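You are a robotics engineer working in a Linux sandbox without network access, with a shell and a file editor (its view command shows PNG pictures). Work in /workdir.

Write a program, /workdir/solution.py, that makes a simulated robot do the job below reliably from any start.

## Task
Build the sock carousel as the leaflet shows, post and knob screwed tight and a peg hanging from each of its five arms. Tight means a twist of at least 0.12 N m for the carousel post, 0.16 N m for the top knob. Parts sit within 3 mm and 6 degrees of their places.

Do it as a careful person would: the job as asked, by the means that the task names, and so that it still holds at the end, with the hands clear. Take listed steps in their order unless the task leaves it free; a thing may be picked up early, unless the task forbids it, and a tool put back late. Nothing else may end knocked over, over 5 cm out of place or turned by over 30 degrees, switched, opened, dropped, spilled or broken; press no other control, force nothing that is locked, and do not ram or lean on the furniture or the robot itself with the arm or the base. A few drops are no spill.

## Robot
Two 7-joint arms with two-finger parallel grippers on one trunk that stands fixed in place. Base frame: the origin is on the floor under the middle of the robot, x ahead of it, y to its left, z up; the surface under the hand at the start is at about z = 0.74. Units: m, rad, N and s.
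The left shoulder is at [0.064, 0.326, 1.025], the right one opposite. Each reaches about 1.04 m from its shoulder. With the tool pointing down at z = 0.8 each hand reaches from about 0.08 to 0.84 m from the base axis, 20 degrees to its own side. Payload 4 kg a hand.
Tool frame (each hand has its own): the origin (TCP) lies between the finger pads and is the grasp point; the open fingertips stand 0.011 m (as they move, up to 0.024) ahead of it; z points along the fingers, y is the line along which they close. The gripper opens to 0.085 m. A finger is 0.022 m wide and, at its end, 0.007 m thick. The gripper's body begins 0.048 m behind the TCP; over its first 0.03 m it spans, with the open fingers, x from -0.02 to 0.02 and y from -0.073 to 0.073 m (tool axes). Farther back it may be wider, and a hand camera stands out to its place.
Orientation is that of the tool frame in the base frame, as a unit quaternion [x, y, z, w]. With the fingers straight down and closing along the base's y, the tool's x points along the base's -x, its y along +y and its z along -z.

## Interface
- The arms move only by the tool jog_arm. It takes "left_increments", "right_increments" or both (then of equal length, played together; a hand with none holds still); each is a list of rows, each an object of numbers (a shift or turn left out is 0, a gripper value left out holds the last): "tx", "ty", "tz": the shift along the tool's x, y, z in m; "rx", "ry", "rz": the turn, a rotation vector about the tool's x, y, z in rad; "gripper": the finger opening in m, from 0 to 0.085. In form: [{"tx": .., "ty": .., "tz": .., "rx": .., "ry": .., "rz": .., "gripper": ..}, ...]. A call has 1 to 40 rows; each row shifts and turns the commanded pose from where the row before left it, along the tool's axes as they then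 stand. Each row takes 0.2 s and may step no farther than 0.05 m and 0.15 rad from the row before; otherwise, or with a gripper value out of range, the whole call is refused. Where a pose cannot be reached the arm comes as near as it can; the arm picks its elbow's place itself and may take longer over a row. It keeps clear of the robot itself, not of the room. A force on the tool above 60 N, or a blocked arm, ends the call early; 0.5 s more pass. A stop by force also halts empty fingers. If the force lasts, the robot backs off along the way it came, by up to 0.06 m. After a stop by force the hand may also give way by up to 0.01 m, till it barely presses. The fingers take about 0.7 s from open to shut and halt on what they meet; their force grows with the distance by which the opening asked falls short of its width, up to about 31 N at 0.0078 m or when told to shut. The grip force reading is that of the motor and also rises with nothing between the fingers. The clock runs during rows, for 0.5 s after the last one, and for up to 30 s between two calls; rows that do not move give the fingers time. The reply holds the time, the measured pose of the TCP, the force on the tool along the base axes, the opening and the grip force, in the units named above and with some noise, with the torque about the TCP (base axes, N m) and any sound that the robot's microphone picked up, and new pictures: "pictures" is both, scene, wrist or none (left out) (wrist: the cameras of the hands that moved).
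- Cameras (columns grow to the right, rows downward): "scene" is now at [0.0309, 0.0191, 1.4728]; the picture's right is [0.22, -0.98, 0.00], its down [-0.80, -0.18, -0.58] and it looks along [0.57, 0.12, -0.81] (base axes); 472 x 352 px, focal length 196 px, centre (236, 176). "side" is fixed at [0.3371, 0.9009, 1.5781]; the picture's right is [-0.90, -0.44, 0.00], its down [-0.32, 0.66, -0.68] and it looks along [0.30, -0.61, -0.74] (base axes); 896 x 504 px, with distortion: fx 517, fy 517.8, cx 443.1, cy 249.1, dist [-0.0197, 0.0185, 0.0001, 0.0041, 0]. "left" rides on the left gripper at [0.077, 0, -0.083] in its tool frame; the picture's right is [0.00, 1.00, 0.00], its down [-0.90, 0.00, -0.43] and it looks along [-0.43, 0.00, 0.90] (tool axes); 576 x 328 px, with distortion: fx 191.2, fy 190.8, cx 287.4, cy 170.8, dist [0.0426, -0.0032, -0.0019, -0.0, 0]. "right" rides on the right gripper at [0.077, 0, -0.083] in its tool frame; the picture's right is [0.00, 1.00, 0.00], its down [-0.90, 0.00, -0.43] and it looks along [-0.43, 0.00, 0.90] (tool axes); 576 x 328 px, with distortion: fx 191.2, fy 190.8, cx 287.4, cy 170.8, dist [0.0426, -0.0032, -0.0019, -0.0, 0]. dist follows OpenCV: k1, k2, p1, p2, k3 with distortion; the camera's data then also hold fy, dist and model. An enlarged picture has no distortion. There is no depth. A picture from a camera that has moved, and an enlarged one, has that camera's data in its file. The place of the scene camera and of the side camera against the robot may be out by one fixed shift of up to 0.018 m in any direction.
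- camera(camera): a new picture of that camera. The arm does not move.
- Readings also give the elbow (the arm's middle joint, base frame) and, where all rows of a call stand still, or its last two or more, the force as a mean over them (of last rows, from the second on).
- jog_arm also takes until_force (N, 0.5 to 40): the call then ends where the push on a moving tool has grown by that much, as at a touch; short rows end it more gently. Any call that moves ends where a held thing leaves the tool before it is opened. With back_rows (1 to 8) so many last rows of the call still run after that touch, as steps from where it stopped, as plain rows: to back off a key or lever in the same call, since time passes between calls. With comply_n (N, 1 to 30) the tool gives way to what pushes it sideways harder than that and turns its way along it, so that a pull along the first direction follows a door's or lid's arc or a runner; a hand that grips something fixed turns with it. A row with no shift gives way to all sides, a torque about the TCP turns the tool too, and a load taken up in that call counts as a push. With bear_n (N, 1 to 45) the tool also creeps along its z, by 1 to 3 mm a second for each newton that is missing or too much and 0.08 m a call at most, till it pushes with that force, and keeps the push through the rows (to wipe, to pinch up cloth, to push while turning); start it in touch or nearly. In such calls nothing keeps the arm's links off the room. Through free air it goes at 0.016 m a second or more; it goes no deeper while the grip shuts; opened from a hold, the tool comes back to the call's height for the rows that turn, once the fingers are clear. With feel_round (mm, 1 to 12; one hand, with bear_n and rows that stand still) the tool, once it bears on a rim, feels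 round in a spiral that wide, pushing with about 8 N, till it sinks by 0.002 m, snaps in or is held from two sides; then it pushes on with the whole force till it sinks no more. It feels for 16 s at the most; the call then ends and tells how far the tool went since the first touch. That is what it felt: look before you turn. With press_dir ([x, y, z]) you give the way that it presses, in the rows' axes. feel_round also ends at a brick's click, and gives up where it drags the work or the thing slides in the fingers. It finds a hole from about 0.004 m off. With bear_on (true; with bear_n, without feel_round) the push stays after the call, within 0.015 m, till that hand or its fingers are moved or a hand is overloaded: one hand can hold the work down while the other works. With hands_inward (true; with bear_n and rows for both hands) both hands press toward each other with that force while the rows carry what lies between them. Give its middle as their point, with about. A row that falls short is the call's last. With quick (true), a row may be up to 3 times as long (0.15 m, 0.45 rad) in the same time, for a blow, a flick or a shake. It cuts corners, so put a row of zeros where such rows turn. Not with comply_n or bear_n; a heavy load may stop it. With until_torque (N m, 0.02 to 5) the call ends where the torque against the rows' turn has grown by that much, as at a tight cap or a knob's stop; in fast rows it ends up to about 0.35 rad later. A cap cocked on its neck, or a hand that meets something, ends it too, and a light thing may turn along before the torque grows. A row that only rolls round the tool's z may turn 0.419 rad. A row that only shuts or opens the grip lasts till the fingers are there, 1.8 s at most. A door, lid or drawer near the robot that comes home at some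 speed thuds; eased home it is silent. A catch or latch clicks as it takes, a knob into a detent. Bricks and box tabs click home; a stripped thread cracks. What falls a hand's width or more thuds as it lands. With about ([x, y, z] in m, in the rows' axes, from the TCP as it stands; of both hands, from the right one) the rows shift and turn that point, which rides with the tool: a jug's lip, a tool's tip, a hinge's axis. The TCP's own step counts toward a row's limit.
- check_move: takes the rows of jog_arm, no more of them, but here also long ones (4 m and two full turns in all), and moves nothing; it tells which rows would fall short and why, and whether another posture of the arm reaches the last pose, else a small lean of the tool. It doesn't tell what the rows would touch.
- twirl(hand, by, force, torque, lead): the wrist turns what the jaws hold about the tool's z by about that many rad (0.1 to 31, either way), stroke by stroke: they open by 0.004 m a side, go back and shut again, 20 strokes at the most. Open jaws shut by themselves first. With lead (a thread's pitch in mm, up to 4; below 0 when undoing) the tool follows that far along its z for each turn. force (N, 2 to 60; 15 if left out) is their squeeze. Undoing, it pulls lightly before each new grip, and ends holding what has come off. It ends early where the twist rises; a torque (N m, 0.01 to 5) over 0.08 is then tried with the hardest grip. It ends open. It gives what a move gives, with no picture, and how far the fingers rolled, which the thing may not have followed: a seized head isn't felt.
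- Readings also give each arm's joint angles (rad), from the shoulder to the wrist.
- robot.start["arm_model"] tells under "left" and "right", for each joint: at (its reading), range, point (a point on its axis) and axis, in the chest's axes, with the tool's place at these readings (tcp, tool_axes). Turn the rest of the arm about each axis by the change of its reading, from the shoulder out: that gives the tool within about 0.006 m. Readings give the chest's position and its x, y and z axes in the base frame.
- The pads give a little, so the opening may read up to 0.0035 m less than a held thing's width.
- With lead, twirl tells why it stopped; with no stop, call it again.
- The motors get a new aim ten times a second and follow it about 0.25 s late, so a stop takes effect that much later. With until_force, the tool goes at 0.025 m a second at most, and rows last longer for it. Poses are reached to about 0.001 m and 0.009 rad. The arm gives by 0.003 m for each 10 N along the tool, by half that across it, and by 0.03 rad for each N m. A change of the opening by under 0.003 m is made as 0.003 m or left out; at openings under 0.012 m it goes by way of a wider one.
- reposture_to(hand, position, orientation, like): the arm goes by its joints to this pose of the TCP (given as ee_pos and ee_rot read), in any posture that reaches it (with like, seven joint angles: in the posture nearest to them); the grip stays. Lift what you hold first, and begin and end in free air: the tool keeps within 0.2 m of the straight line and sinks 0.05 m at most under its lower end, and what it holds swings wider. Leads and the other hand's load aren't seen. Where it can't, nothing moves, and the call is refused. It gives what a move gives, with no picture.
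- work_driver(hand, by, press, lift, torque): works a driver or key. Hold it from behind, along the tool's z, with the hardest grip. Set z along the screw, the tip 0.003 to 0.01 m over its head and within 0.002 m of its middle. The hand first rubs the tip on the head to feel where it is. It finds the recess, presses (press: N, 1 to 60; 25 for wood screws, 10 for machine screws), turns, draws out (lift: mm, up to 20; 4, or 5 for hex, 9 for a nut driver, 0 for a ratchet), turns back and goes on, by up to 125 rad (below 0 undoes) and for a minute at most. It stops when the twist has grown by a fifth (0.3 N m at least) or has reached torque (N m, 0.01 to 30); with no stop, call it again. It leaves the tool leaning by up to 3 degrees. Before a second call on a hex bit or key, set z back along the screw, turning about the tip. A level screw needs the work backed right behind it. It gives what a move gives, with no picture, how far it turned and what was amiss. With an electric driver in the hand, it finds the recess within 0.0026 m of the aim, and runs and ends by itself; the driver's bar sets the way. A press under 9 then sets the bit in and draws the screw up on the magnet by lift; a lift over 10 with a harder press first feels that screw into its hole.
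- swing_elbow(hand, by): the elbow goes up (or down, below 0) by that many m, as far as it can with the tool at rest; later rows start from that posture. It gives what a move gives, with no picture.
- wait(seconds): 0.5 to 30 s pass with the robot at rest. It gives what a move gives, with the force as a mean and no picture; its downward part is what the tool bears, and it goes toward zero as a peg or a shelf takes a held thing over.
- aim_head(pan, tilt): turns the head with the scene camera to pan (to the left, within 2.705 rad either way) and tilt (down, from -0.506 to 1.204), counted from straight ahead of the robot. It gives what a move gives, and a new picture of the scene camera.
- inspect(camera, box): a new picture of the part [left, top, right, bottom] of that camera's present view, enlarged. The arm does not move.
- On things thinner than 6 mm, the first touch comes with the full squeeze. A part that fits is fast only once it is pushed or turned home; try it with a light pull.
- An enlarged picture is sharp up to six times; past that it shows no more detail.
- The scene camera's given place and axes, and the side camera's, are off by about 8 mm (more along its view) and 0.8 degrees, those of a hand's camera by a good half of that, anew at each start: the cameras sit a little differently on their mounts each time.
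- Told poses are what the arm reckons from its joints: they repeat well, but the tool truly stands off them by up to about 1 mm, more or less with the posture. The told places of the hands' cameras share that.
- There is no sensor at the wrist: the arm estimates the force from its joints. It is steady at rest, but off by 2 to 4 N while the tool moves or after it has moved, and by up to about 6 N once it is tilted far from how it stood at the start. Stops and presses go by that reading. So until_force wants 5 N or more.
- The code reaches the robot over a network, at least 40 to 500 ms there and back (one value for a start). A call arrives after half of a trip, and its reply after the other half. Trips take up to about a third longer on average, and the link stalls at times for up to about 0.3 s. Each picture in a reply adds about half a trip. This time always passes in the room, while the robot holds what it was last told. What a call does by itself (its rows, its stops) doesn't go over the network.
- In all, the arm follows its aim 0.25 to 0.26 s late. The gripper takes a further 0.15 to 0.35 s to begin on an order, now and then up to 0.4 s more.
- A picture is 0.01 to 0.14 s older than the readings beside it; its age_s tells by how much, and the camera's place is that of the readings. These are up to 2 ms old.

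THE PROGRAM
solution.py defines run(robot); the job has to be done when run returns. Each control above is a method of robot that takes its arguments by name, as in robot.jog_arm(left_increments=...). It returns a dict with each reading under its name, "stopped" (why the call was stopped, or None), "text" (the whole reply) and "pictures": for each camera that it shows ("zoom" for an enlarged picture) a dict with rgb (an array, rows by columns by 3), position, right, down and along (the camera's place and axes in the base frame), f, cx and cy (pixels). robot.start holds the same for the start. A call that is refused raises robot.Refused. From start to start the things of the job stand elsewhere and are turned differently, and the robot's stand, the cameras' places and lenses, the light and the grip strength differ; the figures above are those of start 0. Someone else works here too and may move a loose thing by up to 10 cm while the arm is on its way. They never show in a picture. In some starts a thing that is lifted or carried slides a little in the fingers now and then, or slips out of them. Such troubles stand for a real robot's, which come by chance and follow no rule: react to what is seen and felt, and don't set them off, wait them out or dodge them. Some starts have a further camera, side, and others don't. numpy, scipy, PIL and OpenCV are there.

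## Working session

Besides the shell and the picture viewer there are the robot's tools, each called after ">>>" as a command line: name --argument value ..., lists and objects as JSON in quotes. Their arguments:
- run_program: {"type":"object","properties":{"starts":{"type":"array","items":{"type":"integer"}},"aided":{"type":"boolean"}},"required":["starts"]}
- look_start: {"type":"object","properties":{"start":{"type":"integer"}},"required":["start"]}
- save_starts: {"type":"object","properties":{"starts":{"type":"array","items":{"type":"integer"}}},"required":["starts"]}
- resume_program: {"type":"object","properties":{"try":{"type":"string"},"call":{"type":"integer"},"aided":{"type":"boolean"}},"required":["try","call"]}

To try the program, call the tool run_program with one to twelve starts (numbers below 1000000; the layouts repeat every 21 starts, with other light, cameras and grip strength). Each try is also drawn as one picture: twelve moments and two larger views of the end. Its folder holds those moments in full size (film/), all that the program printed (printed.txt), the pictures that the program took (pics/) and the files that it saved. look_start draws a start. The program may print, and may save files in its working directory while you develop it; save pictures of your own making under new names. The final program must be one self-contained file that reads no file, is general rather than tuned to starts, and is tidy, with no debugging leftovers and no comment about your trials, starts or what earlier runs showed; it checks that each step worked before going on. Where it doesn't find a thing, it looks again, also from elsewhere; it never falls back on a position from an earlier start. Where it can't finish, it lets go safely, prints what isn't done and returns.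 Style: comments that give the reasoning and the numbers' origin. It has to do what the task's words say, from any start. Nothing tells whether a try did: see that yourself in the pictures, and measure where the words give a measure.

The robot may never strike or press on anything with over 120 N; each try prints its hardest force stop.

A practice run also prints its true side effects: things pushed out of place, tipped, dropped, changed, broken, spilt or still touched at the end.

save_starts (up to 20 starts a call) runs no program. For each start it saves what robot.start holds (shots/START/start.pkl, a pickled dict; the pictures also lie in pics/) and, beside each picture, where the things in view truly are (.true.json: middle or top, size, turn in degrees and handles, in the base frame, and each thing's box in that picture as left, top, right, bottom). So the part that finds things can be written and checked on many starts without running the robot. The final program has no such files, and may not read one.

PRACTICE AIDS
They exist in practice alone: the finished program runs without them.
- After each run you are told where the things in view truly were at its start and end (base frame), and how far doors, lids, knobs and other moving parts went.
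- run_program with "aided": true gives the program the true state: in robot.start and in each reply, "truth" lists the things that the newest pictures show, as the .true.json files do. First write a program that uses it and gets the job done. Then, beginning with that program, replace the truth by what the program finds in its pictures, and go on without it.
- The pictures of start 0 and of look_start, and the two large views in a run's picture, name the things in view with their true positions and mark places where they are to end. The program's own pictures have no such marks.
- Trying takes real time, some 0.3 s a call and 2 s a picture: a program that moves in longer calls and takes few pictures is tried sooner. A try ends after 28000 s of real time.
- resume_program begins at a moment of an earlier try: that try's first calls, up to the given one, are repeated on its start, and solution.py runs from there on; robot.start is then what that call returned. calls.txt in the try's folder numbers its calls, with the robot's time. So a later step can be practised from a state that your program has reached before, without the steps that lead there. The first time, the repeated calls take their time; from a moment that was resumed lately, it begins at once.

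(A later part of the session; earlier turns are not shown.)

```bash
cd /workdir; cat src/40_world.py src/50_arms.py
```

```text
# ---------------------------------------------------------------- what is where

FIXTURES = (RACK, HOLDER, RAILS)
SPINNING = (HUB, ARM, PEG)
COLOURS = ("wood", "teal", "orange", "white", "metal")
USUAL_RESTS = {POST: ["lying"], PEG: ["lying", "on edge"], ARM: ["upright", "on rails"]}


class World:
    """The leaflet's stand, the loose things on the table, and the carousel as far as it is built."""

    def __init__(self):
        self.stand, self.loose, self.built = [], [], []
        self.tumbled = set()  # kinds of which one was dropped, and may now lie any way up

    def things(self, without=()):
        return [t for t in self.stand + self.loose + self.built if t not in without]

    def obstacles(self, without=()):
        return np.vstack([np.zeros((0, 3))] + [t.skin for t in self.things(without)])

    def lying(self, kind):
        return [t for t in self.loose if t.kind is kind]

    def mounted(self, kind):
        return [t for t in self.built if t.kind is kind]

    def forget(self, thing):
        self.loose = [t for t in self.loose if t is not thing]

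    def follow(self, part, seen):
        """Takes over a new sighting of a mounted part."""
        if part.kind in (ARM, PEG):
            # These have some degrees and millimetres of play, and tell little about the rest.
            part.pose = seen
            return
        axis, spin = self.built[0].pose.p, about_z(heading((seen.R @ part.pose.R.T)[:, 0]) * (part.kind is HUB))
        shift = (seen(part.shape.middle) - part.pose.turned(spin, axis)(part.shape.middle)) * [1, 1, 0]
        for thing in self.built:
            thing.pose = (thing.pose.turned(spin, axis) if thing.kind in SPINNING else thing.pose).shifted(shift)

    def sight(self, view, part):
        """Looks for a mounted part near its place."""
        # An arm swings with the hub and in its socket, and sags until the knob clamps it.
        sag = 0.3 if self.mounted(KNOB) else 6
        spread = {ARM: (4, 12, sag, 0.3, sag, 10), HUB: (5, 5, 0.3, 0, 0, 8)}.get(part.kind, (5, 5, 0.3, 0, 0, 0))
        shape = PEG_HEAD.shape if part.kind is PEG else part.shape
        hiders = view.held + [t for t in self.built if t is not part]
        return search(view, shape, part.pose, spread, part.pose.R, hiders)

    def confirm(self, view, part):
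        seen = self.sight(view, part)
        # A peg's head is as round and as wide as the eye under it, so its colour has to show too.
        if seen.support < 0.45 or part.kind is PEG and Plan(view).agreement(Thing(PEG_HEAD, seen.pose))[1] < 0.6:
            return False
        if part.kind is not ARM or self.mounted(KNOB):
            self.follow(part, seen.pose)
        return True

    def find_leaflet(self, views):
        """The leaflet is the one tall obstacle, and its print must not be taken for parts."""
        found = []
        for view in views:
            hem = Plan(view).find_leaflet()
            seen = fit([view], hem.shape, hem.pose, (10, 10, 1, 0.1, 0.5, 4), reach=8 * MM)
            found.append((hem.score * seen.support, seen.pose))
        score, pose = max(found, key=lambda f: f[0])
        if score > 7:
            # It stands like a tent, so there is a second panel behind the ridge.
            self.stand = [Thing(LEAFLET, pose), Thing(LEAFLET, pose.turned(about_z(np.pi), pose([0, 0, 0.34])))]

    def find_foot(self, views):
        found = [self.measure(view, plan, thing) for view in views for plan in [Plan(view, self.stand)]
                 for thing in plan.find_grey(FOOT, "upright", 1)]
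        foot = max((t for t in found if t.score > 0.25), key=lambda t: t.score, default=None)
        return foot and Thing.lying(FOOT, "upright", foot.middle, 0)

    def measure(self, view, plan, thing):
        """Fits a thing that rests on something, and scores how well the picture bears it out."""
        hiders = [t for t in self.stand + self.built + self.loose
                  if t.kind is not thing.kind and t.kind.colour in ("dark", "metal", "wood")
                  and np.linalg.norm(t.middle - thing.middle) < 0.25 and not self.same(t, thing)]
        # An arm may lie across another part, at another height and tilt than on the table.
        give = 2.0 if thing.kind is ARM else 0.5
        seen = search(view, thing.shape, thing.pose, (6, 6, give, give, give, 4), hiders=hiders)
        thing = Thing(thing.kind, seen.pose, thing.rest)
        in_view, inside, around = plan.agreement(thing)
        coloured = inside - around
        if thing.kind is POST:
            # An arm covers two thirds of the highlight, so that much counts for nothing; standing, it shows none.
            coloured = ramp(inside - 0.5 * around, 0.55, 0.95) if thing.rest == "lying" else ramp(seen.support, 0.3, 0.55)
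        thing.score = float(in_view * coloured * (0.5 + 0.5 * seen.support))
        # Two things cannot be in one place, nor can one float; of two equal sightings the closer one counts.
        gap = min([t.distance(thing.skin).min() for t in hiders], default=1.0)
        if gap < -4 * MM or thing.rest == "on rails" and gap > 4 * MM:
            thing.score *= 0.8
        thing.score -= 0.05 * plan.pixel / MM
        return thing

    @staticmethod
    def same(one, other):
        """Whether two sightings must be of one and the same thing."""
        if one.kind is other.kind and one.kind not in (ARM, PEG):
            return True
        # One picture tells little of a thing's height, so they are compared at the same one.
        level = (one.middle - other.middle)[2] * UP
        shared = (one.distance(other.skin + level) < 4 * MM).mean() + (other.distance(one.skin - level) < 4 * MM).mean()
        return shared > 0.55 and (one.kind.colour == other.kind.colour or {one.kind, other.kind} == {ARM, POST})

    def note(self, thing):
        rivals = [t for t in self.loose if self.same(t, thing)]
        if thing.score > 0.3 and all(thing.score > t.score for t in rivals):
            self.loose = [t for t in self.loose if t not in rivals] + [thing]

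    def rests(self, kind):
        if kind in self.tumbled:
            return [rest for rest in kind.rests if rest != "in the rack"]
        return USUAL_RESTS.get(kind, ["upright"])

    def recheck(self, view, plan):
        """Follows the known things in a new picture, and forgets those that have plainly gone."""
        for thing in list(self.loose):
            in_view, coloured, _ = plan.agreement(thing)
            if in_view < 0.6 or thing.rest == "in the rack" or any(view.hidden(thing, t) for t in self.lying(RACK)):
                continue
            again = self.measure(view, plan, thing)
            if again.score > 0.6 * thing.score:
                thing.pose, thing.score = again.pose, again.score
            elif coloured < 0.2 and thing.kind is not POST:
                self.loose.remove(thing)
            else:
                # Any fair sighting may now take its place.
                thing.score = 0.3

    def observe(self, view, colours=COLOURS, recheck=True):
        """Brings the loose things up to date with one picture."""
        plan = Plan(view, self.stand + self.built + view.held)
        if plan.seen.sum() < 500:
            return
        if recheck:
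            self.recheck(view, plan)
        standing = [t for t in self.lying(POST) if t.rest == "upright" and t.score > 0.3]
        for thing in standing:
            plan.hide(thing)
        settled = [t.kind for t in self.built + standing if t.kind not in (ARM, PEG)]
        for colour in colours:
            kinds = [k for k in FIXTURES + (HUB, DISC, KNOB, PEG, ARM, POST) if k.colour == colour and k not in settled]
            if colour == "orange":
                self.find_in_rack(view, plan)
            if kinds and colour != "metal":
                for readings in plan.find_coloured(colour, [(k, rest) for k in kinds for rest in self.rests(k)]):
                    self.note(max((self.measure(view, plan, t) for t in readings), key=lambda t: t.score))
            elif kinds:
                for thing in self.lying(ARM) + self.lying(RACK):
                    if thing.score > 0.6:
                        plan.hide(thing)
                for thing in plan.find_grey(POST, "lying", 3):
                    self.note(self.measure(view, plan, thing))

    def take_stock(self, views, colours=COLOURS):
        """Finds everything in the views of a survey: first what hides or resembles other things."""
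        if not self.stand:
            self.find_leaflet(views[2::3])
        if not self.built:
            self.built = [foot for foot in [self.find_foot(views)] if foot]
        for some in (colours[:1], colours[1:]):
            for view in views:
                self.observe(view, some, recheck=False)

    def find_in_rack(self, view, plan):
        """A peg in the rack shows little more than its head, so each hole is looked at by itself."""
        for rack in self.lying(RACK):
            for hole in rack.pose(RACK_HOLES):
                head = Thing(PEG_HEAD, Pose(hole))
                in_view, inside, around = plan.agreement(head)
                if in_view > 0.5 and inside > 0.75:
                    head = self.measure(view, plan, head)
                    self.note(Thing(PEG, head.pose, "in the rack", head.score))
                    plan.hide(Thing(PEG, head.pose))


# ---------------------------------------------------------------- the arms

class Trouble(Exception):
    """A step went wrong; the message says how."""


# The joints' ranges, less a margin, and clear of the stretched shoulder, elbow and wrist (at 0).
JOINTS_LOW = np.array([-2.9, 0.15, -2.9, 0.27, -2.9, 0.3, -2.85])
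JOINTS_HIGH = np.array([2.9, 2.0, 2.9, 2.42, 2.9, 1.95, 2.85])
SWIVELS = (0.3, 0.65, 0.0)  # how far the elbow leans outward from upright, in order of preference


def tool_facing(yaw, tilt=0.0, toward=0.0):
    """Fingers down and the camera on the side of `yaw`; then the fingers tilted out toward a heading."""
    return turn(tilt * np.array([np.sin(toward), -np.cos(toward), 0])) @ about_z(yaw) @ OVER


def backed(pose, distance):
    return pose.shifted(-distance * pose.R[:, 2])


class Chain:
    """The joints of one arm."""

    def __init__(self, model, chest):
        self.points, self.axes = chest(model["point"]), unit(model["axis"]) @ chest.R.T
        self.tool = chest @ Pose(model["tcp"], Rotation.from_matrix(np.transpose(model["tool_axes"])).as_matrix())
        self.readings = np.array(model["at"])
        # With all joints at zero the arm points straight up, and rolls and bends alternate.
        tool, points, axes = self.forward(np.zeros(7))
        self.shoulder, self.straight = np.r_[points[0, :2], points[1, 2]], tool.R
        self.lengths = np.diff([*points[1::2, 2], tool.p[2]])
        self.signs, self.side = np.sign(axes[:, 1] + axes[:, 2]), np.sign(self.shoulder[1])

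    def forward(self, joints):
        """The tool's pose, and a point on and the direction of each joint's axis."""
        frame, points, axes = Pose(), [], []
        for point, axis, R in zip(self.points, self.axes, turn((joints - self.readings)[:, None] * self.axes)):
            points.append(frame(point))
            axes.append(frame.R @ axis)
            frame = frame @ Pose(point - R @ point, R)
        return frame @ self.tool, np.array(points), np.array(axes)

    def postures(self, p, R, swivel):
        """Joint angles for many tool poses at once, and how awkward each is (infinite if out of reach)."""
        upper, fore, last = self.lengths
        wrist = p - last * R[..., 2]
        span = np.linalg.norm(wrist - self.shoulder, axis=-1, keepdims=True)
        line = (wrist - self.shoulder) / span
        up = unit(UP - line[..., 2:] * line)
        along = (span ** 2 + upper ** 2 - fore ** 2) / (2 * span)
        elbow = self.shoulder + along * line + np.sqrt(np.maximum(upper ** 2 - along ** 2, 0)) * (
            np.cos(swivel) * up + np.sin(swivel) * self.side * np.cross(up, line))
        frame, angles = np.eye(3), []
        for link in (elbow - self.shoulder, wrist - elbow, R[..., 2]):
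            x, y, z = np.moveaxis((unit(link)[..., None, :] @ frame)[..., 0, :], -1, 0)
            roll, bend = np.arctan2(y, x), np.arccos(np.clip(z, -1, 1))
            angles += [roll, bend]
            frame = frame @ Rotation.from_euler("ZY", np.c_[roll.ravel(), bend.ravel()]).as_matrix().reshape(R.shape)
        left = frame.swapaxes(-1, -2) @ R @ self.straight.T
        joints = np.stack(angles + [np.arctan2(left[..., 1, 0], left[..., 0, 0])], axis=-1) * self.signs
        margin = np.minimum(joints - JOINTS_LOW, JOINTS_HIGH - joints)
        # The room is only known to be free over the table, and the other arm waits on its own side.
        inside = ((np.maximum(np.abs(elbow[..., 1]), np.abs(wrist[..., 1])) < np.maximum(0.56, np.abs(p[..., 1]) + 0.12))
                  & (np.minimum(self.side * wrist[..., 1], self.side * p[..., 1]) > -0.27))
        cost = 4 * (np.maximum(0.35 - margin, 0) ** 2).sum(axis=-1)
        return joints, np.where(inside & (margin.min(axis=-1) > 0), cost, np.inf)

    def ease(self, p, R):
        """For runs of poses (last axis but one): the cost of the best swivel that keeps them in one sweep, and it."""
        costs = []
        for rank, swivel in enumerate(SWIVELS):
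            joints, cost = self.postures(p, R, swivel)
            smooth = np.ptp(joints, axis=-2).max(axis=-1) < 1.2
            costs.append(np.where(smooth, cost.max(axis=-1) + 0.08 * rank, np.inf))
        return np.min(costs, axis=0), np.take(SWIVELS, np.argmin(costs, axis=0))

    def solve(self, *poses):
        """The joints for the first of these poses, such that the others can follow; None if they cannot."""
        p, R = np.array([pose.p for pose in poses]), np.array([pose.R for pose in poses])
        cost, swivel = self.ease(p, R)
        if np.isinf(cost):
            return None
        joints = self.postures(p, R, swivel)[0][0]
        # The real links are set off sideways by 25 mm in all, which a few damped Newton steps take up.
        for _ in range(5):
            tool, points, axes = self.forward(joints)
            J = np.vstack([np.cross(axes, tool.p - points).T, 0.3 * axes.T])
            miss = np.r_[p[0] - tool.p, 0.3 * Rotation.from_matrix(R[0] @ tool.R.T).as_rotvec()]
            joints = joints + J.T @ np.linalg.solve(J @ J.T + 1e-4 * np.eye(6), miss)
        return joints


class Hand:
    """One arm with its gripper and its camera."""

    def __init__(self, robot, name):
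        self.robot, self.name, start = robot, name, robot.start
        self.chain = Chain(start["arm_model"][name], Pose(start["chest position"], np.transpose(start["chest axes"])))
        self.read(start)
        picture = start["pictures"][name]
        self.intrinsics = np.array([[picture["f"], 0, picture["cx"]],
                                    [0, picture.get("fy", picture["f"]), picture["cy"]], [0, 0, 1]])
        self.distortion = np.array(picture.get("dist", np.zeros(5)), float)
        self.frame_size = np.array(picture["rgb"].shape[1::-1])
        # The camera's place on the tool as told, and as it turns out to be.
        self.mount = self.lens = self.pose.inv() @ picture_pose(picture)
        self.home = Pose([0.44, 0.42 * self.chain.side, 1.12], tool_facing(0))
        # The thing in the fingers with its pose in the tool frame, its width there, and where it could go back to.
        self.load, self.load_width, self.origin = None, 0.0, None

    def read(self, reply):
        self.pose = Pose(reply[f"{self.name}_ee_pos"], Rotation.from_quat(reply[f"{self.name}_ee_rot"]).as_matrix())
        self.joints, self.opening = np.array(reply[f"{self.name}_joint angles"]), reply[f"{self.name}_width"]
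        self.force = np.array(reply[f"{self.name}_wrist_force"])
        return reply

    @property
    def held(self):
        """The thing in the fingers, where it is now."""
        return self.load and Thing(self.load.kind, self.pose @ self.load.pose)

    def grips(self, width):
        # The pads give, so the opening may read up to 3.5 mm less than a thing's width.
        return -3.5 * MM < self.opening - width < 2 * MM

    def check_load(self):
        if not self.grips(self.load_width):
            raise Trouble(f"the {self.load.kind.name} has slipped")

    def play(self, rows, **options):
        for first in range(0, len(rows), 40):
            reply = self.read(self.robot.jog_arm(**{f"{self.name}_increments": rows[first:first + 40]}, **options))
            if reply["stopped"]:
                break
        return reply

    def jog(self, *poses, step=0.02, **options):
        """Goes along straight lines, `step` a row, and then stands still for a row."""
        rows, last = [], self.pose
        for pose in poses:
            distance, angle = last.gap(pose)
            count = int(max(distance / step, angle / 0.1)) + 1
            marks = [last.toward(pose, k / count) for k in range(count + 1)]
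            for one, next_one in zip(marks, marks[1:]):
                row = one.inv() @ next_one
                rows.append(dict(zip(("tx", "ty", "tz", "rx", "ry", "rz"),
                                     np.r_[row.p, Rotation.from_matrix(row.R).as_rotvec()].tolist())))
            last = pose
        return self.play(rows + [{"tz": 0.0}], **options)

    def go(self, pose, joints, splits=2):
        """Goes by the joints. The robot refuses some free ways as a whole; they are split, and at last jogged."""
        try:
            reply = self.read(self.robot.reposture_to(
                hand=self.name, position=pose.p.tolist(), orientation=Rotation.from_matrix(pose.R).as_quat().tolist(),
                like=joints.tolist()))
        except self.robot.Refused:
            if splits:
                middle = (self.joints + joints) / 2
                self.go(self.chain.forward(middle)[0], middle, splits - 1)
                return self.go(pose, joints, splits - 1)
            reply = self.jog(pose, until_force=15)
        distance, angle = self.pose.gap(pose)
        if distance > 5 * MM or angle > 0.1:
            raise Trouble(f"the {self.name} arm stopped on its way: {reply['stopped']}")

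    def settle(self, pose):
        """A short move that has to end exactly: by the joints it is good to 0.5 mm, as a jog to 1 mm."""
        self.go(pose, self.joints, 0)

    def set_fingers(self, opening):
        self.play([{"gripper": float(np.clip(opening, 0, 0.085))}])

    def zoom(self, box):
        return View(self.robot.inspect(camera=self.name, box=[int(b) for b in box])["pictures"]["zoom"], self)

    def photo(self, point, radius):
        """An enlarged picture of what lies round a point; beyond six times it would show no more."""
        local = (self.pose @ self.lens).inv()(point)
        uv = cv2.projectPoints(local[None], np.zeros(3), np.zeros(3), self.intrinsics, self.distortion)[0].ravel()
        half = np.clip(radius * self.intrinsics[0, 0] / max(local[2], 0.02), self.frame_size[1] / 12, 150)
        uv = np.clip(uv, half, self.frame_size - half)
        return self.zoom(np.round(np.r_[uv - half, uv + half]))
```

```bash
cd /workdir; cat src/60_planning.py src/70_looking.py
```

```text
# ---------------------------------------------------------------- planning
# A move takes one thing in one grasp from where it lies to a seat. All grasps and seats are first
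# ranked by what the arms can reach with ease; only the best are then checked against the obstacles.

ROOM = 30 * MM  # a gap that is as good as any wider one
LOOK_BACK, LIFT, RETREAT = 0.1, 0.08, 0.06  # before a grasp, after it, and after letting go
HOVER = 4 * MM  # above the first touch, for an arm and a camera that are good to about a millimetre each
# How the pads cover the pinched point, best first: how far their tips reach past it, and how far it lies from
# their middle line. A flat thing can be taken aslant only by the pads' lower corners.
HOLDS = [(overlap * MM, aside * MM) for overlap, aside in ((14, 0), (11, 0), (8, 0), (6, 0), (4.5, 0), (3, 0), (4.5, 7), (3, 7))]
LEAST_OVERLAP, MOST_ASIDE = HOLDS[-1]
MAX_TILT = np.radians(92)  # from the side at most, never from below
UPRIGHT_REACH = 0.645  # from the shoulder, with the tool pointing down over the knob and the elbow still bent
REGRASP = 1.0  # the cost of laying a thing down and taking it again; a tilt of one radian costs 0.8

Move = namedtuple("Move", "hand thing grasp width opening way_out seat cost again")


class Seat:
    """Where a part is to go: its place on a host (or its rest on the table), and how deep it enters from above.

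    thread is how much of that depth takes turning, for which the tool has to stand along the axis.
    """

    def __init__(self, host, place, depth=0.0, cost=0.0, rest=None, thread=0.0):
        self.host, self.place, self.depth, self.cost, self.rest, self.thread = host, place, depth, cost, rest, thread

    @property
    def pose(self):
        return self.host.pose @ self.place if self.host else self.place


@functools.cache
def grasps(kind):
    """Every pinch with every way in, 10 degrees apart: points, tool axes, widths and costs, in the part's frame."""
    found = []
    for pinch in kind.pinches:
        first = -UP if abs(pinch.across[2]) < 0.5 else np.array([1.0, 0, 0])
        first = unit(first - (first @ pinch.across) * pinch.across)
        for z in turn(np.outer(np.radians(np.arange(0, 360, 10)), pinch.across)) @ first:
            axes = np.column_stack([np.cross(pinch.across, z), pinch.across, z])
            # The end that goes in first should point to the camera's side of the fingers.
            blind = (kind.nose - pinch.point) @ axes[:, 0] < -8 * MM
            found.append((pinch.point, axes, pinch.width, pinch.cost + 0.4 * blind))
    return [np.array(column) for column in zip(*found)]


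def closes_level(R):
    """On the table the fingers have to close about along it, or one would have to get under the thing."""
    return np.abs(R[..., 2, 1]) < 0.45


def behind_camera(R):
    """The level direction away from the camera's side, in which a held part moves out of its view."""
    return -unit(np.cross(R[..., 1], -UP))


class Planner:
    def __init__(self, world, hands):
        self.world, self.hands = world, hands
        self.failed = []  # the hand and its pose at the pick, for each move that ended in a setback

    @staticmethod
    def gap(shape, pose, points):
        """The least distance of a shape from these points, up to ROOM."""
        local = pose.inv()(points)
        near = ((local > shape.hull.min(axis=0) - ROOM) & (local < shape.hull.max(axis=0) + ROOM)).all(axis=1)
        return shape.distance(local[near]).min(initial=ROOM)

    @staticmethod
    def bodies(pose, opening, load=None):
        """The shapes that go with a tool pose, each with its own pose."""
        return [(gripper_shapes(round(opening / MM))[1], pose)] + ([(load.shape, pose @ load.pose)] if load else [])

    def height(self, pose, opening, load=None):
        return min(where(shape.hull)[:, 2].min() for shape, where in self.bodies(pose, opening, load)) - TABLE

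    def clearance(self, pose, opening, points, load=None):
        return min(self.height(pose, opening, load),
                   *[self.gap(shape, where, points) for shape, where in self.bodies(pose, opening, load)])

    @staticmethod
    def forearm_clear(hand, joints, points):
        elbow, wrist = hand.chain.forward(joints)[1][[3, 5]]
        tall = points[points[:, 2] > min(elbow[2], wrist[2]) - 0.08]
        share = np.clip((tall - elbow) @ (wrist - elbow) / np.sum((wrist - elbow) ** 2), 0, 1)
        # The links are 46 mm in radius; the elbow's place is only roughly known beforehand.
        return (np.linalg.norm(elbow + np.outer(share, wrist - elbow) - tall, axis=1) > 0.075).all()

    def road_clear(self, hand, start, end, points, margin):
        """Whether the arm can go from posture to posture with all joints turning evenly."""
        road = np.linspace(start, end, int(np.abs(np.subtract(end, start)).max() / 0.04) + 3)
        tools = [hand.chain.forward(joints)[0] for joints in road]
        ends = [(tool.p, self.clearance(tool, hand.opening, points, hand.load)) for tool in (tools[0], tools[-1])]
        # Things may have been moved since they were seen, so the road also stays above the tallest of them.
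        floor = min(0.08, *[self.height(tool, hand.opening, hand.load) for tool in (tools[0], tools[-1])]) - 0.01
        for joints, tool in zip(road[1:], tools[1:]):
            needed = min(margin, *[0.6 * gap + 7 * margin * np.linalg.norm(tool.p - p) for p, gap in ends])
            if (self.height(tool, hand.opening, hand.load) < floor or not self.forearm_clear(hand, joints, points)
                    or self.clearance(tool, hand.opening, points, hand.load) < needed):
                return False
        return True

    def escapes(self, hand, pose):
        """Runs of stops that lead from a pose toward free air: away from the carousel or back, and then up."""
        def first_within_reach(poses):
            return next(([(p, tuple(q))] for p in poses for q in [hand.chain.solve(p)] if q is not None), [])

        inward = unit((hand.chain.shoulder - pose.p) * [1, 1, 0])
        away = [pose.shifted(0.05 * unit((pose.p - foot.pose.p) * [1, 1, 0])) for foot in self.world.built[:1]]
        for step in [pose, backed(pose, 0.05), backed(pose, 0.12)] + away:
            first = [] if step is pose else first_within_reach([step])
            yield first
            # The carousel reaches up to 0.97; at full stretch the hand can rise only if it is drawn in as well.
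            for top in (1.07, 1.14):
                yield first + first_within_reach(step.shifted(max(top - step.p[2], 0.03) * UP + pull * inward)
                                                 for pull in (0, 0.03, 0.06, 0.12))

    def road(self, hand, *run):
        """The stops on a free way to the first of these poses, in a posture from which the others can follow."""
        last = hand.chain.solve(*run)
        if last is None:
            raise Trouble(f"the {hand.name} arm cannot reach that far")
        start, goal = (hand.pose, tuple(hand.joints)), (run[0], tuple(last))
        home = (hand.home, tuple(hand.chain.solve(hand.home)))
        roads = [[start] + out + via + into[::-1] + [goal] for out, via, into in itertools.product(
            self.escapes(hand, hand.pose), ([], [home]), self.escapes(hand, run[0]))]
        roads.sort(key=lambda road: (np.abs(np.diff([q for _, q in road], axis=0)).max(axis=1) + 0.5).sum())
        points = self.world.obstacles()
        clear = functools.cache(lambda a, b, margin: self.road_clear(hand, a, b, points, margin))
        for margin in (20 * MM, 8 * MM):
            for road in roads:
                if all(clear(a, b, margin) for (_, a), (_, b) in zip(road, road[1:])):
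                    return [(pose, np.array(joints)) for pose, joints in road[1:]]
        raise Trouble(f"there is no free way for the {hand.name} arm")

    def way_out(self, thing):
        """The shifts that free a lying thing: straight up, or first out from under something."""
        points = self.world.obstacles([thing])
        # It may touch its neighbours as it lies, and a measured gap may be off by a millimetre or two.
        least = min(self.gap(thing.shape, thing.pose, points), 2 * MM) - 1.5 * MM
        lift = LIFT + max(thing.skin[:, 2].min() - TABLE, 0.05 * (thing.rest == "in the rack"))
        ways = [[lift * UP]] + [[6 * MM * UP, 6 * MM * UP + side, lift * UP + side] for far in (0.02, 0.04, 0.07, 0.1)
                                for side in far * turn(np.outer(np.arange(12) * np.pi / 6, UP))[:, :, 0]]
        for way in ways:
            shifts = np.vstack([np.linspace(a, b, int(np.linalg.norm(b - a) / (6 * MM)) + 2)
                                for a, b in zip([0 * UP] + way, way)])
            if all(self.gap(thing.shape, thing.pose.shifted(shift), points) > least for shift in shifts):
                return way
        return None

    def opening_at(self, thing, grasp, width, way_out, margin):
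        """How wide the fingers can be as they go in for this grasp; None if there is no room for it."""
        pose, others = thing.pose @ grasp, self.world.obstacles([thing])
        if self.height(pose, width) < 1.5 * MM or any(self.gap(*self.bodies(pose.shifted(shift), width)[0], others)
                                                      < margin for shift in [0 * UP, 0.3 * way_out[0], *way_out]):
            return None
        points = np.vstack([others, thing.skin])
        for spare in (22 * MM, 12 * MM, 8 * MM):
            opening = min(width + spare, 0.085)
            if self.height(pose, opening) > 1.5 * MM and all(
                    self.gap(*self.bodies(backed(pose, back), opening)[0], points) > margin + 0.08 * back
                    for back in np.linspace(0, LOOK_BACK, 4)):
                return opening
        return None

    def fits_seat(self, seat, grasp, width, points):
        """Whether the hand can lower a part into its seat, open, and draw back."""
        pose = seat.pose @ grasp
        steps = [(pose, width), (pose.shifted((seat.depth + HOVER) * UP), width)] + [
            (backed(pose, back), width + 10 * MM) for back in np.linspace(0, RETREAT, 3)]
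        # A spot on the table is of use only if the hand can come down to it past the carousel.
        shaft = [pose.shifted(height * UP) for height in np.arange(0.04, 0.21, 0.03)] if seat.rest else []
        return (all(self.clearance(where, opening, points) > 1.5 * MM for where, opening in steps)
                and all(self.clearance(where, width, points) > 12 * MM for where in shaft))

    def reach(self, kind, poses, allowed, run):
        """The cost, by hand, pose and grasp, of holding a part at these poses; infinite where it cannot be done.

        allowed sifts the tool's axes; run gives the places round each grasp that the tool has to reach.
        """
        points, axes, widths, _ = grasps(kind)
        R = np.array([pose.R @ axes for pose in poses])
        tips = np.array([pose(points) for pose in poses]) + LEAST_OVERLAP * R[..., 2]
        p = tips - fingertip(widths)[:, None] * R[..., 2]
        tilt = np.arccos(np.clip(-R[..., 2, 2], -1, 1))
        free = allowed(R) & (tilt < MAX_TILT)
        corners = gripper_shapes(round(widths.min() / MM))[1].hull - fingertip(widths.min()) * UP
        lowest = tips[free][:, 2] + (R[free][:, 2] @ corners.T).min(axis=1)
        free[free] = lowest + MOST_ASIDE * np.abs(R[free][:, 2, 0]) > TABLE
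        costs = np.full((len(self.hands),) + free.shape, np.inf)
        if free.any():
            places = np.stack(run(p[free], R[free]), axis=1)
            for cost, hand in zip(costs, self.hands):
                ease = hand.chain.ease(places, np.repeat(R[free][:, None], places.shape[1], axis=1))[0]
                cost[free] = ease + 0.8 * tilt[free] ** 2
        return costs

    def pick_costs(self, kind, poses, lift=LIFT * UP):
        return grasps(kind)[3] + self.reach(kind, poses, closes_level, lambda p, R: [p - LOOK_BACK * R[..., 2], p, p + lift])

    def seat_costs(self, kind, seats, picks):
        """As pick_costs, for the grasps that some pick offers; the seats are all of one sort."""
        offered, sort = np.isfinite(picks).any(axis=(0, 1)), seats[0]

        def allowed(R):
            along_axis, exact = R[..., 2, 2] < -np.cos(0.03), grasps(kind)[3] < MAKESHIFT
            return offered & (along_axis if sort.thread else exact if sort.host else closes_level(R))

        def run(p, R):
            entry = p + (sort.depth + HOVER) * UP
            return [entry + 0.02 * (UP + behind_camera(R)), p - 5 * MM * UP, p - 0.5 * RETREAT * R[..., 2]]

        return self.reach(kind, [seat.pose for seat in seats], allowed, run) + [[seat.cost] for seat in seats]

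    def best_move(self, thing, seats, way_out=None, margin=2.5 * MM):
        """The easiest move of a thing to one of these seats."""
        way_out = way_out or self.way_out(thing)
        if way_out is None:
            return None
        points, axes, widths, _ = grasps(thing.kind)
        picks = self.pick_costs(thing.kind, [thing.pose], way_out[-1])
        R = thing.pose.R @ axes
        for costs, hand in zip(picks, self.hands):
            # A hand that is already there, and turned the right way, is preferred.
            way = np.linalg.norm(thing.pose(points) - (LOOK_BACK + 0.012) * R[..., 2] - hand.pose.p, axis=1)
            costs += 0.3 * np.minimum(way / 0.1, 1) + 0.1 * np.linalg.norm(R - hand.pose.R, axis=(1, 2))
            for pose in [pose for other, pose in self.failed if other is hand]:
                alike = np.linalg.norm(R - pose.R, axis=(1, 2)) < 0.45
                costs += 0.7 * alike * (np.linalg.norm(thing.pose(points) - pose.p, axis=1) < 0.04)
        ranks = picks + self.seat_costs(thing.kind, seats, picks)

        def grasp(g, overlap, aside):
            return Pose(points[g] + axes[g] @ [aside * np.sign(R[g, 2, 0]), 0, overlap - fingertip(widths[g])], axes[g])

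        opening_at = functools.cache(lambda g, hold: self.opening_at(thing, grasp(g, *hold), widths[g], way_out, margin))
        others, best = self.world.obstacles([thing]), None
        for h, s, g in zip(*np.unravel_index(np.argsort(ranks, axis=None)[:2000], ranks.shape)):
            for hold in HOLDS:
                cost = ranks[h, s, g] + 0.5 * (LEAST_OVERLAP / hold[0]) ** 2 + 0.5 * hold[1] / MOST_ASIDE
                if np.isinf(cost) or best and cost > best.cost - 0.02:
                    break
                hand, held = self.hands[h], grasp(g, *hold)
                if opening_at(g, hold) and self.fits_seat(seats[s], held, widths[g], others):
                    cost += 0.3 * (opening_at(g, hold) < widths[g] + 10 * MM)
                    postures = [hand.chain.solve(pose @ held) for pose in (thing.pose, seats[s].pose)]
                    if (not best or cost < best.cost) and all(
                            q is not None and self.forearm_clear(hand, q, others) for q in postures):
                        best = Move(hand, thing, held, widths[g], opening_at(g, hold), way_out, seats[s], cost,
                                    lambda seen: self.best_move(seen, seats, margin=margin))
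                    break
        return best

    def free_seats(self, thing, rests):
        """Spots on the table with room round them, the handiest first: at each, the ways a thing can lie there."""
        tree = KDTree(np.vstack([self.world.obstacles([thing]), self.finished().skin])[:, :2])
        spots = np.array(list(itertools.product(np.arange(0.36, 0.67, 0.02), np.arange(-0.36, 0.37, 0.02))))
        # Both hands reach the middle of the table, and a tilted gripper needs about 0.1 m.
        merit = (3 * np.minimum(tree.query(spots)[0], 0.1) - 0.5 * np.linalg.norm(spots - [0.5, 0], axis=1)
                 - 0.15 * np.linalg.norm(spots - thing.middle[:2], axis=1))
        while np.isfinite(merit.max()):
            spot = spots[merit.argmax()]
            merit[np.linalg.norm(spots - spot, axis=1) < 0.09] = -np.inf
            placed = [Thing.lying(thing.kind, rest, spot, yaw) for rest in rests for yaw in np.arange(12) * np.pi / 6]
            seats = [Seat(None, t.pose, rest=t.rest) for t in placed if tree.query(t.skin[::3, :2])[0].min() > ROOM]
            if seats:
                yield seats

    def move_from(self, thing, stop, seats, more=()):
        """The move to these seats that there would be if the thing lay at that stop, and more stood on the table."""
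        later = copy.copy(self.world)
        later.forget(thing)
        later.built = later.built + list(more)
        return Planner(later, self.hands).best_move(Thing(thing.kind, stop.pose, stop.rest), seats)

    def regrasp(self, thing, seats):
        """The move that lays a thing down such that it can be seated from there, at once or after one more."""
        kind, moves = thing.kind, []
        for stops in itertools.islice(self.free_seats(thing, kind.stops), 12):
            picks = self.pick_costs(kind, [stop.pose for stop in stops])
            onward = (picks + self.seat_costs(kind, seats, picks).min(axis=1, keepdims=True)).min(axis=(0, 2))
            further = (self.seat_costs(kind, stops, picks) + onward[:, None]).min(axis=1, keepdims=True)
            for stop, cost in zip(stops, np.minimum(onward, REGRASP + (picks + further).min(axis=(0, 2)))):
                stop.cost = REGRASP + cost
            move = self.best_move(thing, stops)
            # So far the onward move is only known to be within reach, not to be free.
            if move and (np.isinf(onward[stops.index(move.seat)]) or self.move_from(thing, move.seat, seats)):
                moves.append(move)
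            if len(moves) == 2:
                break
        return min(moves, key=lambda move: move.cost, default=None)

    def upright_shift(self):
        """How the foot has to move for a hand to stand upright over the knob; at most 45 mm at a time."""
        foot = self.world.built[0].pose.p
        way = min(((hand.chain.shoulder - foot) * [1, 1, 0] for hand in self.hands), key=np.linalg.norm)
        return unit(way) * np.clip(np.linalg.norm(way) - UPRIGHT_REACH, 0, 0.045)

    def finished(self):
        return Thing(FINISHED, self.world.built[0].pose.shifted(self.upright_shift()))

    def stays_in_reach(self, thing, stop=None):
        """Whether a thing could still be lifted from its place, or from that stop, once the carousel stands."""
        stop = stop or Seat(None, thing.pose, rest=thing.rest)
        return self.move_from(thing, stop, [stop], [self.finished()]) is not None

    def aside(self, thing):
        """The move that takes a thing out of the way."""
        rests = [rest for rest in thing.kind.stops if rest in USUAL_RESTS.get(thing.kind, ["upright"])]
        for stops in itertools.islice(self.free_seats(thing, rests), 12):
            move = self.best_move(thing, stops)
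            if move and self.stays_in_reach(thing, move.seat):
                return move
        return None

    def outlook(self, hand, seat):
        """A pose near a seat from which the camera sees its mouth past the fingers and what they hold."""
        entry = (seat.pose @ hand.load.pose.inv()).shifted((seat.depth + HOVER) * UP)
        mouth = circle_marks(seat.pose(hand.load.kind.nose) + seat.depth * UP, 14 * MM)[0]
        points, back, side = self.world.obstacles(), behind_camera(entry.R), entry.R[:, 1]
        options = []
        for up, behind, aside in itertools.product((0.015, 0.03, 0.05), (0, 0.015, 0.03, 0.05), (0, 0.03, -0.03)):
            pose = entry.shifted(up * UP + behind * back + aside * side)
            eye = pose(hand.lens.p)
            hidden = np.any([shape.hides(where.inv()(mouth), where.inv()(eye), 2 * MM) for shape, where in (
                (gripper_shapes(round(hand.opening / MM))[0], pose), (hand.load.shape, pose @ hand.load.pose))], axis=0)
            options.append((hidden.mean() + 3 * pose.gap(entry)[0], pose))
        for _, pose in sorted(options, key=lambda option: option[0]):
            if (self.clearance(pose, hand.opening, points, hand.load) > 12 * MM
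                    and hand.chain.solve(pose, entry) is not None):
                return pose, entry
        raise Trouble(f"the {hand.name} hand cannot get over the seat")

# ---------------------------------------------------------------- moving about and looking

# Tool x, tool z and outward tilt of three views that overlap and cover one side of the table.
SURVEY = ((0.47, 1.12, 0.0), (0.55, 1.12, 0.25), (0.62, 1.14, 0.5))
SURVEY_SHIFTS = (0.0, -0.13, 0.1)  # sideways, for a second and a third look
# Views for calibration: the target's place in the tool frame, the tool's roll, and its tilt. Pure rolls
# at two distances give the tool's axis in the picture; the others give scale and turn about that axis.
CALIBRATION = [((0, 0, 0.19), -1.7, 0), ((0, 0, 0.085), -1.7, 0), ((0, 0, 0.085), 0, 0), ((0, 0, 0.085), 1.7, 0),
               ((0, 0, 0.19), 1.7, 0), ((0, 0, 0.19), 0, 0), ((0.03, 0.07, 0.1), 0, 0), ((0.03, -0.07, 0.1), 0, 0),
               ((0.02, 0, 0.11), 0, 0.4), ((0.05, 0, 0.11), 0, -0.3)]


class Explorer:
    """Takes the hands about, and keeps the world up to date with their cameras."""

    def __init__(self, robot):
        self.robot, self.world = robot, World()
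        self.hands = [Hand(robot, name) for name in ("left", "right")]
        self.planner = Planner(self.world, self.hands)

    def travel(self, hand, *run):
        for pose, joints in self.planner.road(hand, *run):
            hand.go(pose, joints)

    def park(self, hand):
        if hand.pose.gap(hand.home)[0] > 0.02:
            self.travel(hand, hand.home)

    def work_with(self, hand):
        for other in self.hands:
            if other is not hand:
                self.park(other)

    def look_at(self, point, radius, distance=0.2, roll=0.0):
        """A picture of what lies round a point, from above, with the hand that is nearest."""
        for hand in sorted(self.hands, key=lambda hand: np.linalg.norm(hand.pose.p - point)):
            outward = heading(point - hand.chain.shoulder)
            for tilt in (0, 0.2, 0.4, 0.6, -0.2):
                R = tool_facing(outward + roll, tilt, outward)
                # 30 mm toward the camera's side lies the middle of what the fingers leave free.
                pose = Pose(point - R @ [0.03, 0, distance], R)
                if (hand.chain.solve(pose) is not None
                        and self.planner.clearance(pose, hand.opening, self.world.obstacles(), hand.load) > 0.02):
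                    self.work_with(hand)
                    self.travel(hand, pose)
                    return hand.photo(point, radius)
        raise Trouble("neither hand can get a view")

    def survey_views(self, shift=0.0):
        views = []
        for hand in self.hands:
            self.work_with(hand)
            for x, z, tilt in SURVEY:
                self.travel(hand, Pose([x, (0.27 + shift) * hand.chain.side, z], tool_facing(0, tilt)))
                # The part of the picture that the fingers leave free.
                views.append(hand.zoom(np.tile(hand.frame_size, 2) * [0.195, 0, 0.805, 0.61]))
        return views

    def get_bearings(self):
        """Finds the leaflet and the foot, calibrates the cameras, and then finds all the rest."""
        for hand in self.hands:
            hand.go(hand.home, hand.chain.solve(hand.home))
        views = []
        for shift in SURVEY_SHIFTS:
            views += self.survey_views(shift)
            self.world.take_stock(views, ("wood", "teal", "orange"))
            if self.world.stand and self.world.built:
                break
        for hand in reversed(self.hands):
            self.calibrate(hand)
        self.world = self.planner.world = World()
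        self.world.take_stock(views)
        if not self.world.built:
            raise Trouble("the foot is not to be found")

    def find(self, kind, near=None):
        """The loose things of a kind. If none is known: looks where one was lost, then all over, twice."""
        if near is not None:
            self.world.observe(self.look_at(np.r_[near[:2], TABLE], 0.17))
        for shift in SURVEY_SHIFTS:
            if not self.world.lying(kind):
                self.world.take_stock(self.survey_views(shift))
                self.world.tumbled |= set() if self.world.lying(kind) else {kind}
        if not self.world.lying(kind):
            raise Trouble(f"no loose {kind.name} is to be found")
        return self.world.lying(kind)

    def calibration_poses(self, hand, target):
        outward, points = heading(target.middle - hand.chain.shoulder), self.world.obstacles()
        poses = [Pose(target.middle - R @ place, R) for place, roll, tilt in CALIBRATION
                 for R in [tool_facing(outward + roll, tilt, outward)]]
        return [pose for pose in poses if hand.chain.solve(pose) is not None
                and self.planner.clearance(pose, hand.opening, points) > 0.02]

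    def calibrate(self, hand):
        """Finds how a camera truly sits on its hand, from views of one small part from many sides."""
        self.work_with(hand)
        handy = hand.chain.shoulder * [1, 0.5, 1] + [0.45, 0, 0]
        targets = [(t, self.calibration_poses(hand, t)) for t in self.world.loose
                   if t.kind in (HUB, DISC, KNOB, PEG) and t.rest != "in the rack"]
        targets.sort(key=lambda entry: 0.15 * (entry[0].kind in (KNOB, PEG)) - 0.1 * len(entry[1]) - 0.3 * entry[0].score
                     + np.linalg.norm((entry[0].middle - handy)[:2]))
        for target, poses in targets[:3]:
            sightings, pose, misses = [], target.pose, np.zeros(0)
            for where in poses:
                self.travel(hand, where)
                doubt = 8 if len(sightings) > 2 else 20
                view = hand.photo(pose(target.shape.middle), target.shape.radius + doubt * MM)
                seen = search(view, target.shape, pose, (doubt, doubt, 6, 1, 1, 8 * (target.kind in (HUB, PEG))))
                if seen.support > 0.45:
                    sightings.append((view.tool, view.camera.pose.inv()(seen.pose(target.shape.middle))))
                    hand.lens, middle, misses = fit_lens(hand.mount, sightings, target.middle)
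                    pose = seen.pose.shifted(middle - seen.pose(target.shape.middle))
            if np.count_nonzero(misses < 1 * MM) >= 7:
                return
            hand.lens = hand.mount
        raise Trouble(f"the {hand.name} camera could not be calibrated")
```

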